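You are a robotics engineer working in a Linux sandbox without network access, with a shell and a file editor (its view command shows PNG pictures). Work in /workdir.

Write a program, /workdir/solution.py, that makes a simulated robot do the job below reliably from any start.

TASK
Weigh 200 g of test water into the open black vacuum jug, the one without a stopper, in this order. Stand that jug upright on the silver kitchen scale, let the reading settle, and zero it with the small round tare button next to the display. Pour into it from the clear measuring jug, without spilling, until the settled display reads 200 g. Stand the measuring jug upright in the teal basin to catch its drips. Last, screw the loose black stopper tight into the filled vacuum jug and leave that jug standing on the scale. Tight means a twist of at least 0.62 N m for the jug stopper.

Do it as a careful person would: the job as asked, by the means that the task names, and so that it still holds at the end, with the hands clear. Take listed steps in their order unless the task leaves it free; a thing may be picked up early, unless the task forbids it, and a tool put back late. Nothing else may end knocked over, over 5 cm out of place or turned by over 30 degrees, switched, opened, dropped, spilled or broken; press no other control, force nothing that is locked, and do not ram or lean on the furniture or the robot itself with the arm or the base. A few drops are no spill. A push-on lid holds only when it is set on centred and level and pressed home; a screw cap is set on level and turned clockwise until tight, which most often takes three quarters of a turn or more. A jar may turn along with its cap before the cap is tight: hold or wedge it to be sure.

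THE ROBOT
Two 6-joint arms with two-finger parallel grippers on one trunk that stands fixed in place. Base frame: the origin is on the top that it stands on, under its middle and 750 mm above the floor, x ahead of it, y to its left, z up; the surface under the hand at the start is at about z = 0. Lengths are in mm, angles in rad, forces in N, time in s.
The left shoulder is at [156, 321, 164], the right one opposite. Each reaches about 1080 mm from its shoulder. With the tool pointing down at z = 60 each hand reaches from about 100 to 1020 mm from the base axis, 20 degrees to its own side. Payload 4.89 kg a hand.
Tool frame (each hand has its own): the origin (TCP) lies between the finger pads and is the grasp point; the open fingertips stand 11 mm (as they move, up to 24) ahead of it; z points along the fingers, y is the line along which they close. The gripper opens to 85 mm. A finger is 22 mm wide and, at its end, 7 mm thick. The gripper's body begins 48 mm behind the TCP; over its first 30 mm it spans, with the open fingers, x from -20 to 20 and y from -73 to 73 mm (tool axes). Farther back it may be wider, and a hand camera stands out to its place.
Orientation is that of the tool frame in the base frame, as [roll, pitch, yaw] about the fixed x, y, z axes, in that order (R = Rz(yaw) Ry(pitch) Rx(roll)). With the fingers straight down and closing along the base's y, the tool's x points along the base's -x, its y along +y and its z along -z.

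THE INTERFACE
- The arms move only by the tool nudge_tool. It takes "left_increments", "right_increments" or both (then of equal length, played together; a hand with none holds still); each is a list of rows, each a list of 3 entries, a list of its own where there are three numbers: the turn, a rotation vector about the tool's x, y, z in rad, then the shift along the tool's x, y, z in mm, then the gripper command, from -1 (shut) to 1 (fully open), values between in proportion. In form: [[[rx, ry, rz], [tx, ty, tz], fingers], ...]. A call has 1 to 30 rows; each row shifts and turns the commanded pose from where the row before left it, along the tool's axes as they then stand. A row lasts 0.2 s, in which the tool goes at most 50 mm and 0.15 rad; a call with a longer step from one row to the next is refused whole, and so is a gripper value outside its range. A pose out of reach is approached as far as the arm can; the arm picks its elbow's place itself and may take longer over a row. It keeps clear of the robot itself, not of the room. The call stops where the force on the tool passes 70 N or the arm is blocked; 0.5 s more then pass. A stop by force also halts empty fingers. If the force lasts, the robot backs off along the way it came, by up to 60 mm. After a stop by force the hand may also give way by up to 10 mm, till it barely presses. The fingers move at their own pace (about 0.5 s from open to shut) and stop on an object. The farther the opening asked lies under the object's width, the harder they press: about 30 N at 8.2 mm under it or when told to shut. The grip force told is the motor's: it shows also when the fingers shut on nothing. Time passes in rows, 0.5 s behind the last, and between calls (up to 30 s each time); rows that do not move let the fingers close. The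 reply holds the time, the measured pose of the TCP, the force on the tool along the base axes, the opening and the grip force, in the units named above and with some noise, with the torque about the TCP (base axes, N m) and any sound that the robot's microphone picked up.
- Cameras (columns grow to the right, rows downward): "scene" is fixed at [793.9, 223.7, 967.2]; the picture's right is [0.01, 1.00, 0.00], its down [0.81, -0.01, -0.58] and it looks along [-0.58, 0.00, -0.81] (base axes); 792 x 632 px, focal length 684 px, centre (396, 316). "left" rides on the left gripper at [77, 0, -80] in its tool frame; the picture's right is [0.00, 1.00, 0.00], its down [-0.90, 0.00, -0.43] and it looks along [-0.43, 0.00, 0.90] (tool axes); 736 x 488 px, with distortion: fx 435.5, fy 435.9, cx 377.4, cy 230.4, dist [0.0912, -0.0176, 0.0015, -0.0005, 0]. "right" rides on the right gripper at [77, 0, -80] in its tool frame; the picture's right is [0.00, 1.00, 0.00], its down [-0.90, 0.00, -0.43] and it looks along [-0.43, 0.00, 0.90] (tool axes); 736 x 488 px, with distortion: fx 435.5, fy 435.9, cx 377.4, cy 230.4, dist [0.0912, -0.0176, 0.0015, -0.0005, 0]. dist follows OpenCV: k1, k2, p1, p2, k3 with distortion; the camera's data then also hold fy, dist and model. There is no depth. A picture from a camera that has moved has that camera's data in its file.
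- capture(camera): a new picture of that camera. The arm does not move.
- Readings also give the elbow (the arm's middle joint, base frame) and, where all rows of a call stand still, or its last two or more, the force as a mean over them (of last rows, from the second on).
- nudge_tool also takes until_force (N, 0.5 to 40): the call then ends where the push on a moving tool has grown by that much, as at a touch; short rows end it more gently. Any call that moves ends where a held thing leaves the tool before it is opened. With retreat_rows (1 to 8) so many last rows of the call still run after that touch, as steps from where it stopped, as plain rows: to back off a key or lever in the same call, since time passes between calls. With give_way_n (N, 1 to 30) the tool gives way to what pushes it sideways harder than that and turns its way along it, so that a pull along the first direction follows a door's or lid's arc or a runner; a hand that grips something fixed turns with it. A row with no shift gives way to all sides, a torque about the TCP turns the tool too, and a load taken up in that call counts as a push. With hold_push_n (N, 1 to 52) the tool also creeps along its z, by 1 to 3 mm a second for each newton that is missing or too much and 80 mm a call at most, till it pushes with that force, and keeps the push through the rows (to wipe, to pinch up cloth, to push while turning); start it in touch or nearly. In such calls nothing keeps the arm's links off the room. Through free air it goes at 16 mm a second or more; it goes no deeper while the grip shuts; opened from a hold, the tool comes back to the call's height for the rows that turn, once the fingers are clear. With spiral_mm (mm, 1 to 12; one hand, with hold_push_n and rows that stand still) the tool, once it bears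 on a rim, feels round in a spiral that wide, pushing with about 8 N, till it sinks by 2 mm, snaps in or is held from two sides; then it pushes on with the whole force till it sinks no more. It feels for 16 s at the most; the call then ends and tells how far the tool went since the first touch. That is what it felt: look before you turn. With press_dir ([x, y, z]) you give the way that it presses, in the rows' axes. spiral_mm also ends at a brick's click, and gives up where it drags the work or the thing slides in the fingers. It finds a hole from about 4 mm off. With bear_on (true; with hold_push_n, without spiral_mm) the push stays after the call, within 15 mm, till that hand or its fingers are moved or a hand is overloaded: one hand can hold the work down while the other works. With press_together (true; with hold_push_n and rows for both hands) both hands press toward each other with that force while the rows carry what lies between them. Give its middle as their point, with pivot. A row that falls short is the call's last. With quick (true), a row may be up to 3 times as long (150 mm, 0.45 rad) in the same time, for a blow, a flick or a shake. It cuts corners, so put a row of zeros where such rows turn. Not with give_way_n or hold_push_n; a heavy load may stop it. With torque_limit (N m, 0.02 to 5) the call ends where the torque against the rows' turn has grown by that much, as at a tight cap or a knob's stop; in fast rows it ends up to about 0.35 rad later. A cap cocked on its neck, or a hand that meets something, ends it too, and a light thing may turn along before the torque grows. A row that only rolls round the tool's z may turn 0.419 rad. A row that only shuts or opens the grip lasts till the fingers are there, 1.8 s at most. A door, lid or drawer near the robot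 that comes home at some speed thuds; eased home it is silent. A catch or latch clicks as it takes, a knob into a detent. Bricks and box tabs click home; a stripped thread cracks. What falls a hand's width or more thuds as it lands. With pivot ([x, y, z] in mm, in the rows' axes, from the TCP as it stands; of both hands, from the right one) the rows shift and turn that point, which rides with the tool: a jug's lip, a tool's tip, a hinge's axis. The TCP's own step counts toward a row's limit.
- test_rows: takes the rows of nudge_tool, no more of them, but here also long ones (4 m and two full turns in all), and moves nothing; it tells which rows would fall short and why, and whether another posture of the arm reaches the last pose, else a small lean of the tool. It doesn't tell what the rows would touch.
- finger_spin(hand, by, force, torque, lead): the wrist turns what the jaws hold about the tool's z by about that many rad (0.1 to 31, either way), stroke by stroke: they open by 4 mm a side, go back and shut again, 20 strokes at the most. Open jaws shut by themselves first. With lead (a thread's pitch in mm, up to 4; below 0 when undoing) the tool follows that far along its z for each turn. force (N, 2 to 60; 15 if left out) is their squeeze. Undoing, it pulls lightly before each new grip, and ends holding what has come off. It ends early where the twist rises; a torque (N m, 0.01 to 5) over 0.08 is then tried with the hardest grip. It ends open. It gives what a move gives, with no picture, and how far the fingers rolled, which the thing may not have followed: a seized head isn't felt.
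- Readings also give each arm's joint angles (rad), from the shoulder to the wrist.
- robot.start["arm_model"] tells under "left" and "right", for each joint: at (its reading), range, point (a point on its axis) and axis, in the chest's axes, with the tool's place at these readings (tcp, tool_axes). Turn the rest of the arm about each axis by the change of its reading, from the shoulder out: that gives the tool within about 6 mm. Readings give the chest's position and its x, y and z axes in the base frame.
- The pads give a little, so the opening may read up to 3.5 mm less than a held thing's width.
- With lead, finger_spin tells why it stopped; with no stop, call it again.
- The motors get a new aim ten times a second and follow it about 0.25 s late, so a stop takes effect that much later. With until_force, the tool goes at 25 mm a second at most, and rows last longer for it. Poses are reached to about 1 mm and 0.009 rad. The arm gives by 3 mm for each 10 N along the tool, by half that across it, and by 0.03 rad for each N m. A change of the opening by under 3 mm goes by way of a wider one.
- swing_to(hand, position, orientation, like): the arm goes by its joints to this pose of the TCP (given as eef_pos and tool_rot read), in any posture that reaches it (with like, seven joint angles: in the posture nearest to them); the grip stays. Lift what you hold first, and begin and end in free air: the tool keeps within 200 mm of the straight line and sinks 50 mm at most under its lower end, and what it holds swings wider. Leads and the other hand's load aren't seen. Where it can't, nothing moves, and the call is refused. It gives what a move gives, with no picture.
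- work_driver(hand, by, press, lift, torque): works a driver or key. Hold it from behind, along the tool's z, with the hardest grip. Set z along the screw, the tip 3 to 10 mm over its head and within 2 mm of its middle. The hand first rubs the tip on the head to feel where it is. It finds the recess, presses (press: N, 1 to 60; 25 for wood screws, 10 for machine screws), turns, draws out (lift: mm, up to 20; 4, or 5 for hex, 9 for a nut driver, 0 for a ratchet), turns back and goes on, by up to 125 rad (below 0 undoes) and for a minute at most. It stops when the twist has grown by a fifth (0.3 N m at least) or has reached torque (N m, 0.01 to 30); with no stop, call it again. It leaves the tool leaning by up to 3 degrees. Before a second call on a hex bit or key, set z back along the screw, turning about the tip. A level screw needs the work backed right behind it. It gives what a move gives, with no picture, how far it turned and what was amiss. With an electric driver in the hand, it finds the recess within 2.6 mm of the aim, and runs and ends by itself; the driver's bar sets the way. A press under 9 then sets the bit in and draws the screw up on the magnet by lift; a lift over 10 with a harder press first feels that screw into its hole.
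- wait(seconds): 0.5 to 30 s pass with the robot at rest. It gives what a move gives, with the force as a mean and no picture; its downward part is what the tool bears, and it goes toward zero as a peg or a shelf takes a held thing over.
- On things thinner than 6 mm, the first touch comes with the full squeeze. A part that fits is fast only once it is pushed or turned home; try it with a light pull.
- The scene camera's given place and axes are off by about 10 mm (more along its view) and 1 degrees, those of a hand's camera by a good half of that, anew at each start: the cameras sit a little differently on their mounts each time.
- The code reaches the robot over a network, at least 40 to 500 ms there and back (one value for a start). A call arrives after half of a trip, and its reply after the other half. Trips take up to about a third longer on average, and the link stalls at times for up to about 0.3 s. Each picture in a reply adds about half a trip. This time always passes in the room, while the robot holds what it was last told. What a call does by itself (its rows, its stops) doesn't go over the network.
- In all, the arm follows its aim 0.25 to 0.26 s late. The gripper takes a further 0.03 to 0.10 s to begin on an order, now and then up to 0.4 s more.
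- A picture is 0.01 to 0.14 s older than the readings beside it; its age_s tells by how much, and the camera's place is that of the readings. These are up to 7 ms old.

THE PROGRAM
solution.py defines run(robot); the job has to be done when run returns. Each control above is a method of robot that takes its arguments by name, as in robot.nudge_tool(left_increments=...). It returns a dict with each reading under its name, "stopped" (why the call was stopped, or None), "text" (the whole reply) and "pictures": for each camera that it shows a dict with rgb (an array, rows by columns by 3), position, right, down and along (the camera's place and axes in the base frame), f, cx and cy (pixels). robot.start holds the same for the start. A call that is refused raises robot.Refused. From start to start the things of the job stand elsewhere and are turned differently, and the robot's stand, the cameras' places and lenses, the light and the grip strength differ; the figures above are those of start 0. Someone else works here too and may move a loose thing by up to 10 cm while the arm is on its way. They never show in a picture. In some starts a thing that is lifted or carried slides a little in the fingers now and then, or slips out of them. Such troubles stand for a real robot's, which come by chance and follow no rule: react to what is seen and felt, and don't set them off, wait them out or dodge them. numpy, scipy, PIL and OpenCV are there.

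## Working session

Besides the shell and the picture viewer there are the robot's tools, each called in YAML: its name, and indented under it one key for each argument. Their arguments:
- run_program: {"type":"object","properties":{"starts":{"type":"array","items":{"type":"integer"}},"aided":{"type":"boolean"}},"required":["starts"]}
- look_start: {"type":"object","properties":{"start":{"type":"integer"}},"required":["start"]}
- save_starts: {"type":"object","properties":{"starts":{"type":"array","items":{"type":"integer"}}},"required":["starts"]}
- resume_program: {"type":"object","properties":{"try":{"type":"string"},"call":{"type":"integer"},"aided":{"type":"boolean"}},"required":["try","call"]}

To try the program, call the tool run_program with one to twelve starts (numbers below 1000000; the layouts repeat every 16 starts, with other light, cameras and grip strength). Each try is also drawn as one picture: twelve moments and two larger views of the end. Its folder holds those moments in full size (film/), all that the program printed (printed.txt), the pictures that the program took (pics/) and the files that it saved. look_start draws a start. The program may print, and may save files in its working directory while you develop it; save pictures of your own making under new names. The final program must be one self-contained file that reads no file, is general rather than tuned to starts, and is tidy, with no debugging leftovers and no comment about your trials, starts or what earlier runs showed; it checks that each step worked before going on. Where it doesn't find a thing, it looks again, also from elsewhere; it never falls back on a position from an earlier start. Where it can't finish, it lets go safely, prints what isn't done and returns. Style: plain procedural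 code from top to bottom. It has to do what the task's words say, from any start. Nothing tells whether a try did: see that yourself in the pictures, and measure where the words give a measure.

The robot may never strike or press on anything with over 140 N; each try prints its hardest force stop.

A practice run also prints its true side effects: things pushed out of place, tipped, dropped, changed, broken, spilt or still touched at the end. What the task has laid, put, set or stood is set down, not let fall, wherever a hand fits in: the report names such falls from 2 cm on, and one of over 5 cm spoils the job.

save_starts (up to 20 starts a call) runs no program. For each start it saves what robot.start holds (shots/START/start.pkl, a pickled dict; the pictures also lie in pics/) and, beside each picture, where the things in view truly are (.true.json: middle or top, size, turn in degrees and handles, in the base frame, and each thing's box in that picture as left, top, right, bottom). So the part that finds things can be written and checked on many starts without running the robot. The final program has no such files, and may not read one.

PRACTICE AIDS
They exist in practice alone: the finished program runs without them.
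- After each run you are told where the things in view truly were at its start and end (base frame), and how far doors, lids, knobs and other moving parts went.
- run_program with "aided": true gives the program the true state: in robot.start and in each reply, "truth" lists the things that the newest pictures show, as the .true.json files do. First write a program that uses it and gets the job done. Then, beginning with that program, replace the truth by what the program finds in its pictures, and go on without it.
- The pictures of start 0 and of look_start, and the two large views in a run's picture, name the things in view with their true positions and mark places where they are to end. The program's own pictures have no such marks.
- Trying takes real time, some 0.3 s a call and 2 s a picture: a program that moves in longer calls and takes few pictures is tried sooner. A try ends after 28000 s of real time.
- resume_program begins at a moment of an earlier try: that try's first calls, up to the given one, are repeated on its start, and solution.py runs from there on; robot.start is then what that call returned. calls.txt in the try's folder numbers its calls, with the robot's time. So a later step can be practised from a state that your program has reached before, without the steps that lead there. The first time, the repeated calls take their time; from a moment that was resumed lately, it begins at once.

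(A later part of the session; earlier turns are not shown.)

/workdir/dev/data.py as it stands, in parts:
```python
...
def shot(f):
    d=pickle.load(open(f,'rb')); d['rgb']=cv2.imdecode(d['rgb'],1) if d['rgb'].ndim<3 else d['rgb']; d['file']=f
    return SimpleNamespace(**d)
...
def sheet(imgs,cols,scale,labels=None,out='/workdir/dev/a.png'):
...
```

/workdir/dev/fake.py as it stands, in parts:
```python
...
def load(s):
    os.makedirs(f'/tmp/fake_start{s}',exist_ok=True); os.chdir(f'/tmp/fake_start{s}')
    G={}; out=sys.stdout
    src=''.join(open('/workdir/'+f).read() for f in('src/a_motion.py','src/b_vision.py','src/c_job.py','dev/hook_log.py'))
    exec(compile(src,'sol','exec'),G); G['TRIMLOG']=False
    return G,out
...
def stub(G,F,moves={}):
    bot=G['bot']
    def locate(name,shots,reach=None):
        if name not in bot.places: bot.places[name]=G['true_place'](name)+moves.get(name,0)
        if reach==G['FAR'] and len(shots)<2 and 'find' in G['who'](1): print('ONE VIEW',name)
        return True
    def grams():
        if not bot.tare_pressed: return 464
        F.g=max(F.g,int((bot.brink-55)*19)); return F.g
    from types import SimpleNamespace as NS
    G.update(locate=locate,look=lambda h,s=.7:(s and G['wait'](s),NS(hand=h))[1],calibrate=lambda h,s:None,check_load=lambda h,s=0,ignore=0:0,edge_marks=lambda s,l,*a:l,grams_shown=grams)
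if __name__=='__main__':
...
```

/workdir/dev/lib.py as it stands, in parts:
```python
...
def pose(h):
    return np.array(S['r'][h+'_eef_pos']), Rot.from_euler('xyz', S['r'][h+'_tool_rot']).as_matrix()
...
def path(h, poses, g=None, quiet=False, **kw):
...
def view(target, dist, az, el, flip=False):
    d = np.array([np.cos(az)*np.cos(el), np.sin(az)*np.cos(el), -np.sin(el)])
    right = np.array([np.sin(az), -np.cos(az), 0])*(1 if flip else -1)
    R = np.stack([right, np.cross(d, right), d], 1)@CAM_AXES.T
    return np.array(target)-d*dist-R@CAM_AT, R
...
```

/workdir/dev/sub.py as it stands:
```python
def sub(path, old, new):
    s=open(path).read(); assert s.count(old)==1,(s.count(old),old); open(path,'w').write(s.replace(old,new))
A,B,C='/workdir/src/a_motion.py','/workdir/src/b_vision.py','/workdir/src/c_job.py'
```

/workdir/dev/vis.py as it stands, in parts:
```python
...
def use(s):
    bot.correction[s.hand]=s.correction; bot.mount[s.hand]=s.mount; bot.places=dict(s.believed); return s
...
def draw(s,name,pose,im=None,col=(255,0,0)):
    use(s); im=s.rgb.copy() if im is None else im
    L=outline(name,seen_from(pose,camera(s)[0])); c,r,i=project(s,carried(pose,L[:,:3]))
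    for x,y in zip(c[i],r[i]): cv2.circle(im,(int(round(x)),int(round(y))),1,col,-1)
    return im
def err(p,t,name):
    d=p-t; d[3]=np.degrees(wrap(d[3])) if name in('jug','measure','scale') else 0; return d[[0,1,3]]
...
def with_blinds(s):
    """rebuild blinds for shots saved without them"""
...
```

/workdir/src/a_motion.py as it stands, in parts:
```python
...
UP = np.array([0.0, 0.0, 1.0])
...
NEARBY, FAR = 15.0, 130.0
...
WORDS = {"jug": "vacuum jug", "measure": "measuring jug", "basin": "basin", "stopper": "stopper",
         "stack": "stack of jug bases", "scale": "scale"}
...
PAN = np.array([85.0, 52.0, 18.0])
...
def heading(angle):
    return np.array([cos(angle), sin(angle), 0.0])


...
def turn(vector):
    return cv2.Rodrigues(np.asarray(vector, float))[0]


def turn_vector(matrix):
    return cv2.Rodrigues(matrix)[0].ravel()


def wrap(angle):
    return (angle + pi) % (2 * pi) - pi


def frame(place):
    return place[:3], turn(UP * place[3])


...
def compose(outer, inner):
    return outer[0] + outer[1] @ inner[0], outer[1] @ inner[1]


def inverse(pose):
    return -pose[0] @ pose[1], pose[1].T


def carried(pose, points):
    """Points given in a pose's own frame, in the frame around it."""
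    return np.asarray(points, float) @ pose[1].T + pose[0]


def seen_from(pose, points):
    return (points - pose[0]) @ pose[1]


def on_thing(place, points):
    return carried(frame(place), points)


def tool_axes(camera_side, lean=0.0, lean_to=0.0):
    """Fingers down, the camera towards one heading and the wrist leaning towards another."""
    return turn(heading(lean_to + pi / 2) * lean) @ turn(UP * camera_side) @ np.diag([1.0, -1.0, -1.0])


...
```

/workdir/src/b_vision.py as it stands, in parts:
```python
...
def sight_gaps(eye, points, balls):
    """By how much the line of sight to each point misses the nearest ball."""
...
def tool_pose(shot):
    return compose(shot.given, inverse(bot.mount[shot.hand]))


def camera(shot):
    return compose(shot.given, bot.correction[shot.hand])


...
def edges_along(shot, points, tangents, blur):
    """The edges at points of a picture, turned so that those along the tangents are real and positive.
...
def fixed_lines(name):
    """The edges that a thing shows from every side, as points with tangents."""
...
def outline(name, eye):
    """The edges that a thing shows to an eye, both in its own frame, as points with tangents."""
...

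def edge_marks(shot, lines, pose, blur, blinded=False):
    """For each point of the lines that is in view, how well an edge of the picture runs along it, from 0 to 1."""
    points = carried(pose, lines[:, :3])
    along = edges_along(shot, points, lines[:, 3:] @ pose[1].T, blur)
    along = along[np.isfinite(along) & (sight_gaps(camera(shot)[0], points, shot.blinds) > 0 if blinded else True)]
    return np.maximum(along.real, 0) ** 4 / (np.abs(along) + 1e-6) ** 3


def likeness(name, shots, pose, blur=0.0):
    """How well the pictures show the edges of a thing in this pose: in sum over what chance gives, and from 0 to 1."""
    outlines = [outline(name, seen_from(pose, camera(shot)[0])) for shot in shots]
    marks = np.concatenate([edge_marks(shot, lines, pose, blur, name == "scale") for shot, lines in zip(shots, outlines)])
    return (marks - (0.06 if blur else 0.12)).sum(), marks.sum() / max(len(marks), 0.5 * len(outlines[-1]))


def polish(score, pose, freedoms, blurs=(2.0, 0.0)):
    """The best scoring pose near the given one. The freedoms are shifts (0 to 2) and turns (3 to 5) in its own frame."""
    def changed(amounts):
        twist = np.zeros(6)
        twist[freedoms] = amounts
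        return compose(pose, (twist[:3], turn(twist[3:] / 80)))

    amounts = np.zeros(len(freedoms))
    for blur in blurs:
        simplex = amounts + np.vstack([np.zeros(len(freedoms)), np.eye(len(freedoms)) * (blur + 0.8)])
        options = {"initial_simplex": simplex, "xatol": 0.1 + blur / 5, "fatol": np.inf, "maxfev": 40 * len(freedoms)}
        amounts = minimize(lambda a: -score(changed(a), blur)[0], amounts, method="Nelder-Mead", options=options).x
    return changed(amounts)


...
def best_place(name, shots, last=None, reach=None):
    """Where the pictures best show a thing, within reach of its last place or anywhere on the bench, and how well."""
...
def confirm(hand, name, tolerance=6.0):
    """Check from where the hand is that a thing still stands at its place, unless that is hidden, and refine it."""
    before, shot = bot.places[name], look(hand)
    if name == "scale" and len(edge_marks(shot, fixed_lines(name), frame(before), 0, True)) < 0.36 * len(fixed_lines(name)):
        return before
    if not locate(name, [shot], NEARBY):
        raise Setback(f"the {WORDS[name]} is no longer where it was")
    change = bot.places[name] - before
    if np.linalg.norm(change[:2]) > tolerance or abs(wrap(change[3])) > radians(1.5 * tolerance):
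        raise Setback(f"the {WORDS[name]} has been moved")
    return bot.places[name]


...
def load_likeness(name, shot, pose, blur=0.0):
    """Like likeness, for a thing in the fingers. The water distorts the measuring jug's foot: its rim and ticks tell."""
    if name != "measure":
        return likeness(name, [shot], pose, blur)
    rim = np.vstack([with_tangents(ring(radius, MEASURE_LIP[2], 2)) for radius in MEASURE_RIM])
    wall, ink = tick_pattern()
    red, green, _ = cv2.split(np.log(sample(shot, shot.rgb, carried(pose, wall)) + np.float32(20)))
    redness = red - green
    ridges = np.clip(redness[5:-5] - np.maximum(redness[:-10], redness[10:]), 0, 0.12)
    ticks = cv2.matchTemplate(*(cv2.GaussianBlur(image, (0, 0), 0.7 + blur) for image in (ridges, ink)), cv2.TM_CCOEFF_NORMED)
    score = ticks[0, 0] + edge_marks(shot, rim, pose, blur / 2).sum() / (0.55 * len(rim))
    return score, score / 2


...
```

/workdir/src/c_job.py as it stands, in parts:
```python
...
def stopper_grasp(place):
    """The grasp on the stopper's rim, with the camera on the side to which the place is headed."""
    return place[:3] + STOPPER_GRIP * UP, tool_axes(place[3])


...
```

View /workdir/dev/a.png

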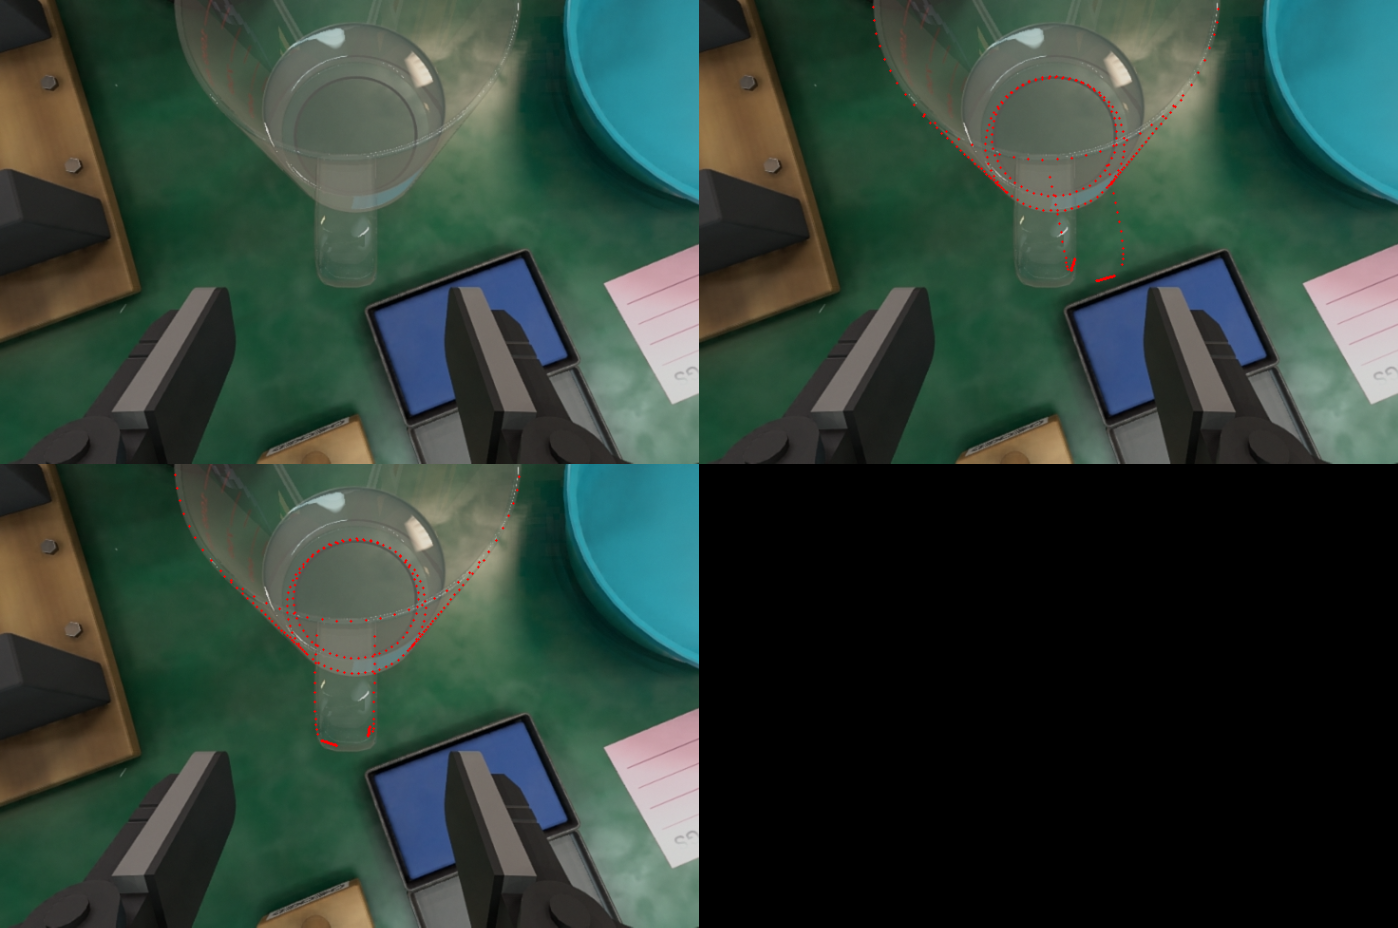

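```bash
cd /workdir
cat > dev/t_all.py <<'E'
# true/chance quality and error of every saved single- and two-view local fit
exec(open('/workdir/dev/vis.py').read())
rng=np.random.default_rng(0); R={}
for run in sorted(sum([glob.glob('/workdir/runs/'+a) for a in sys.argv[1:]],[])):
    run=os.path.basename(run); seen=set()
    for s in load(run,'s*confirm*')+load(run,'s*stand_measure*'):
        name=s.file[:-4].split('_')[-1]; name=name if name in WORDS else 'basin'
        if name=='scale' or 'check_load' in s.file or s.places[name] is None: continue
        tag=(name,s.hand,s.load.name if s.load else '',int(round(s.given[0][2]/40)*40),round(s.width/30))
        if tag in seen: continue
        seen.add(tag); with_blinds(s); p0=s.believed[name].copy()
        p,q=best_place(name,[s],p0,NEARBY); e=err(p,s.places[name],name); Q=[]
        for k in range(2):
            pp,qq=best_place(name,[s],p0+np.r_[heading(rng.uniform(0,7))*rng.uniform(35,100),rng.uniform(-.3,.3)],NEARBY)
            if np.linalg.norm((pp-p)[:2])>8: Q.append(qq)
        r=R.setdefault(tag,[[],[],[]]); r[0].append(q); r[1]+=Q; r[2].append([np.hypot(*e[:2]),abs(e[2])])
for k in sorted(R):
    a,b,e=R[k]; print(k,len(a),'true %.2f..%.2f'%(min(a),max(a)),'chance %.2f'%max(b+[0]),'err med',np.median(e,0).round(1),'max',np.max(e,0).round(1))
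E
time python3 dev/t_all.py '017*' '018*' > /tmp/before.txt; cat /tmp/before.txt
cat > /tmp/e.py <<'E'
exec(open('/workdir/dev/sub.py').read())
s=open(B).read(); a=s.index('def edge_marks'); b=s.index('def polish')
s=s[:a]+'''def edge_marks(shot, lines, pose, blur, blinded=False):
    """How many points of the lines have an edge of the picture along them, and how many are in view.

    A point counts the less, the more its line is foreshortened.
    """
    eye, points, tangents = camera(shot)[0], carried(pose, lines[:, :3]), lines[:, 3:] @ pose[1].T
    along = edges_along(shot, points, tangents, blur)
    seen = np.isfinite(along) & (sight_gaps(eye, points, shot.blinds) > 0 if blinded else True)
    along, rays = along[seen], points[seen] - eye
    weights = np.sqrt(np.abs(1 - (rays * tangents[seen]).sum(axis=1) ** 2 / (rays ** 2).sum(axis=1)))
    return np.array([weights @ (np.maximum(along.real, 0) ** 4 / (np.abs(along) + 1e-6) ** 3), weights.sum()])


def likeness(name, shots, pose, blur=0.0):
    """How well the pictures show the edges of a thing in this pose: in sum over what chance gives, and from 0 to 1."""
    outlines = [outline(name, seen_from(pose, camera(shot)[0])) for shot in shots]
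    hits, count = sum(edge_marks(shot, lines, pose, blur, name == "scale") for shot, lines in zip(shots, outlines))
    return hits - count * (0.06 if blur else 0.12), hits / max(count, 0.4 * len(outlines[-1]))


'''+s[b:]
open(B,'w').write(s)
sub(B,"len(edge_marks(shot, fixed_lines(name), frame(before), 0, True)) < 0.36 *","edge_marks(shot, fixed_lines(name), frame(before), 0, True)[1] < 0.3 *")
sub(B,"edge_marks(shot, rim, pose, blur / 2).sum() / (0.55 * len(rim))","edge_marks(shot, rim, pose, blur / 2)[0] / (0.5 * len(rim))")
sub('/workdir/dev/fake.py',"edge_marks=lambda s,l,*a:l,","edge_marks=lambda s,l,*a:(0,999),")
E
python3 /tmp/e.py;  python3 dev/t_all.py '017*' '018*' > /tmp/after.txt; echo; cat /tmp/after.txt
```

```text
('basin', 'right', 'measure', 320, 1) 6 true 0.74..0.80 chance 0.20 err med [0.9 0. ] max [1.4 0. ]
('jug', 'left', '', 320, 3) 9 true 0.36..0.47 chance 0.21 err med [1.1 0.6] max [3.3 1.8]
('jug', 'left', '', 360, 3) 12 true 0.40..0.49 chance 0.23 err med [1.2 0.9] max [3.1 1.4]
('jug', 'left', '', 400, 3) 7 true 0.32..0.39 chance 0.23 err med [2.  0.9] max [10.3  1.7]
('jug', 'right', 'stopper', 360, 2) 3 true 0.38..0.40 chance 0.23 err med [1.1 1. ] max [2.4 1.1]
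('jug', 'right', 'stopper', 400, 2) 3 true 0.36..0.38 chance 0.15 err med [0.8 1.3] max [1.7 1.6]
('measure', 'right', '', 240, 2) 8 true 0.41..0.52 chance 0.29 err med [0.6 0.4] max [1.2 0.6]
('measure', 'right', '', 280, 2) 8 true 0.26..0.47 chance 0.21 err med [0.9 0.4] max [2.4 1.1]
('measure', 'right', '', 320, 2) 1 true 0.32..0.32 chance 0.14 err med [1.4 1.4] max [1.4 1.4]
('stopper', 'right', '', 160, 3) 6 true 0.66..0.75 chance 0.28 err med [0.5 0. ] max [1.7 0. ]

('basin', 'right', 'measure', 320, 1) 6 true 0.74..0.80 chance 0.20 err med [0.9 0. ] max [1.4 0. ]
('jug', 'left', '', 320, 3) 9 true 0.42..0.50 chance 0.22 err med [0.9 0.8] max [3.2 1.4]
('jug', 'left', '', 360, 3) 12 true 0.46..0.54 chance 0.22 err med [1.1 1. ] max [3.1 1.6]
('jug', 'left', '', 400, 3) 7 true 0.35..0.44 chance 0.23 err med [2.2 1. ] max [10.8  1.7]
('jug', 'right', 'stopper', 360, 2) 3 true 0.40..0.43 chance 0.22 err med [1.1 1. ] max [2.4 1.1]
('jug', 'right', 'stopper', 400, 2) 3 true 0.37..0.38 chance 0.15 err med [0.4 1.3] max [1.2 1.5]
('measure', 'right', '', 240, 2) 8 true 0.45..0.56 chance 0.17 err med [0.6 0.4] max [1.1 0.7]
('measure', 'right', '', 280, 2) 8 true 0.27..0.51 chance 0.22 err med [0.8 0.1] max [1.5 0.4]
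('measure', 'right', '', 320, 2) 1 true 0.34..0.34 chance 0.15 err med [1.  0.6] max [1.  0.6]
('stopper', 'right', '', 160, 3) 6 true 0.66..0.75 chance 0.24 err med [0.5 0. ] max [1.8 0. ]
real	0m31.793s
user	0m30.801s
sys	0m0.704s
```

```bash
cd /workdir; cat > /tmp/t.py <<'E'
exec(open('/workdir/dev/vis.py').read())
I=[]
for run in sorted(glob.glob('/workdir/runs/01[78]*')):
    for s in load(os.path.basename(run),'s*r_confirm_scale'):
        use(s); t=s.truth['vacuum jug']; yaw=radians(round((t['yaw']+180+6)%360/12-.5)*12)
        goal=np.r_[on_thing(s.believed['scale'],PAN+(5,3,12)),yaw]; tool=compose(frame(goal),(200.5*UP,tool_axes(pi))); L=compose(inverse(tool),frame(goal))
        score=lambda sl,blur=0.:likeness('jug',[s],compose(compose(tool,sl),L),blur)
        slides=[(np.array([x,0.,z]),turn([0,a,0])) for x in (0,-4,4,-8,8) for z in (0,-4,4,8) for a in (0,-.05,.05,-.1,.1,-.16,.16,-.22,.22)]
        c=slides[:1]+sorted(slides,key=lambda sl:-score(sl,3.)[0])[:3]
        best=max((polish(score,sl,[0,1,2,4]) for sl in c),key=score); P=compose(compose(tool,best),L)
        print(s.file[19:-22],'q %.2f %.2f'%(score(best)[1],score(slides[0])[1]),best[0].round(1),'tilt %.1f'%np.degrees(turn_vector(best[1])[1]),'true',t['tilt'],'err',(carried(P,(19,0,100))-t['centre']).round(1),round(np.degrees(wrap(yaw))),t['yaw'])
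        I.append(draw(s,'jug',P)[120:400,250:500])
sheet(I[-6:],6,1)
print()
rng=np.random.default_rng(0)
for run in sorted(glob.glob('/workdir/runs/01[78]*')):
    for s in load(os.path.basename(run),'s*check_load*stopper'):
        use(s); L=s.load.pose; s.load=None; tool=tool_pose(s); t=s.truth['jug stopper']
        L0=compose(inverse(stopper_grasp(np.zeros(4))),frame(np.zeros(4)))
        score=lambda sl,blur=0.:likeness('stopper',[s],compose(compose(tool,sl),L0),blur)
        Z=(np.zeros(3),np.eye(3)); b=polish(score,Z,[0,1,2],(0.5,0.))
        print(s.file[19:-4][:44],'q0 %.2f %.2f'%(score(Z)[1],score(Z,1.)[1]),'shift-only %.2f'%score(b)[1],b[0].round(1),'true off',(seen_from(tool,np.array(t['centre'],float))-carried(L0,(0,0,16.5))).round(1),t['tilt'])
E
python3 /tmp/t.py
```

```text
tart16/s0 q 0.42 0.42 [ 3.1 10.5  9.1] tilt 2.1 true 0 err [-6.5 10.9 -6.7] 0 -179.0
tart17/s0 q 0.41 0.38 [-0.5  3.2  1.5] tilt 0.5 true 0 err [ 0.5  3.3 -1.6] 0 180.0
tart19/s0 q 0.39 0.36 [2.3 3.8 1.5] tilt 1.5 true 0 err [-5.5  4.6 -2. ] 0 180.0
tart21/s1 q 0.39 0.37 [ 0.1  2.  -0.5] tilt 1.3 true 0 err [-2.3  2.3 -0.9] 0 -179.0
tart24/s0 q 0.38 0.36 [7.7 9.4 9. ] tilt 1.4 true 1 err [-6.6  7.4 -6.4] 0 -179.0
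tart28/s0 q 0.34 0.32 [0.3 2.3 3.2] tilt 1.7 true 1 err [ 2.3 -0.2  0.3] 0 -178.0
tart28/s1 q 0.36 0.33 [-4.3 -1.4 -0.4] tilt 1.5 true 0 err [ 3.3 -0.1  3. ] 0 -179.0
tart28/s1 q 0.34 0.23 [-2.4  0.9  2.3] tilt -1.0 true 1 err [2.8 0.2 1.1] 0 -179.0
tart28/s2 q 0.34 0.31 [-1.6 -1.2  2.5] tilt 0.1 true 0 err [ 2.9 -1.   1.4] 0 -178.0
tart30/s0 q 0.42 0.37 [ 2.7  1.1 -0.9] tilt -0.4 true 0 err [-0.8  1.9  1. ] 0 -180.0
tart31/s0 q 0.34 0.15 [ 14.6   8.8 -33.3] tilt -1.9 true 2 err [-11.8  11.4  -4. ] 0 -178.0
tart32/s0 q 0.44 0.39 [-1.4 -1.8 -0.4] tilt 1.4 true 1 err [ 3.  -1.1  2.9] 0 -178.0
tart35/s0 q 0.39 0.26 [ 2.   3.6 11.3] tilt 1.0 true 1 err [-2.8  3.7 -2.7] 0 -179.0
tart44/s0 q 0.32 0.18 [-3.6  8.6  1.9] tilt -4.6 true 9 err [-2.3  6.5 -1. ] 0 -177.0
tart44/s3 q 0.36 0.30 [-0.3  5.4 -1.7] tilt 1.3 true 0 err [-1.1  3.2  1.3] 0 -179.0
tart46/s0 q 0.39 0.36 [-1.7  1.6 -0.3] tilt 0.8 true 1 err [-0.5  1.   0. ] 0 -180.0
Traceback (most recent call last):
  File "/tmp/t.py", line 19, in <module>
    L0=compose(inverse(stopper_grasp(np.zeros(4))),frame(np.zeros(4)))
                       ^^^^^^^^^^^^^
NameError: name 'stopper_grasp' is not defined
```

View /workdir/dev/a.png

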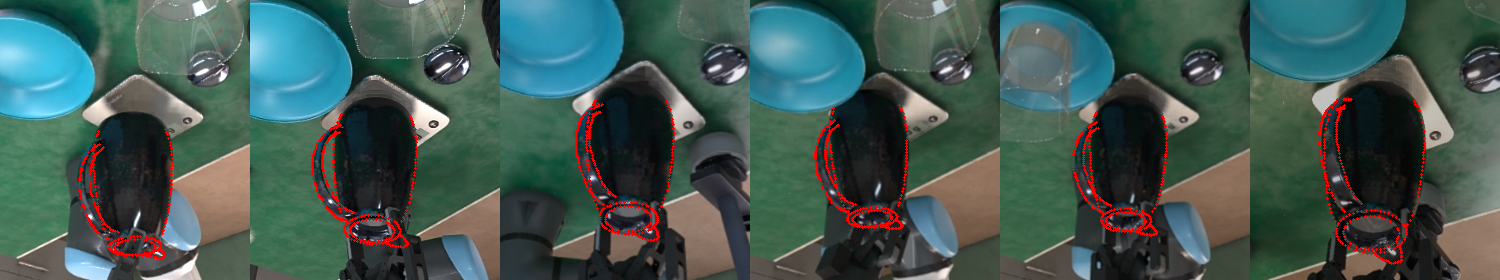

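```bash
cd /workdir; wc -l src/*.py; ls dev
```

```text
  527 src/a_motion.py
  481 src/b_vision.py
  606 src/c_job.py
 1614 total
a.png
b.png
brief.sh
build.sh
data.py
exp1.py
exp2.py
exp3.py
exp4.py
exp5.py
exp6.py
exp7.py
exp8.py
exp9.py
fake.py
fakeall.sh
fit_flow.py
fit_self.py
fit_shoulder.py
hook_log.py
hook_truth.py
layouts.py
lib.py
moves.py
ocr.pk
ocr_data.py
ocr_make.py
plan_hold.py
plan_tare.py
rect.py
scenes0.png
scenes1.png
scenes2.png
scenes3.png
sheet.py
src_old_1
src_old_2
src_old_3
sub.py
t_all.py
t_cal.py
t_chance.py
t_find.py
t_heights.py
t_load.py
t_local.py
t_ocr.py
t_rings.py
t_scale.py
vis.py
why.py
```

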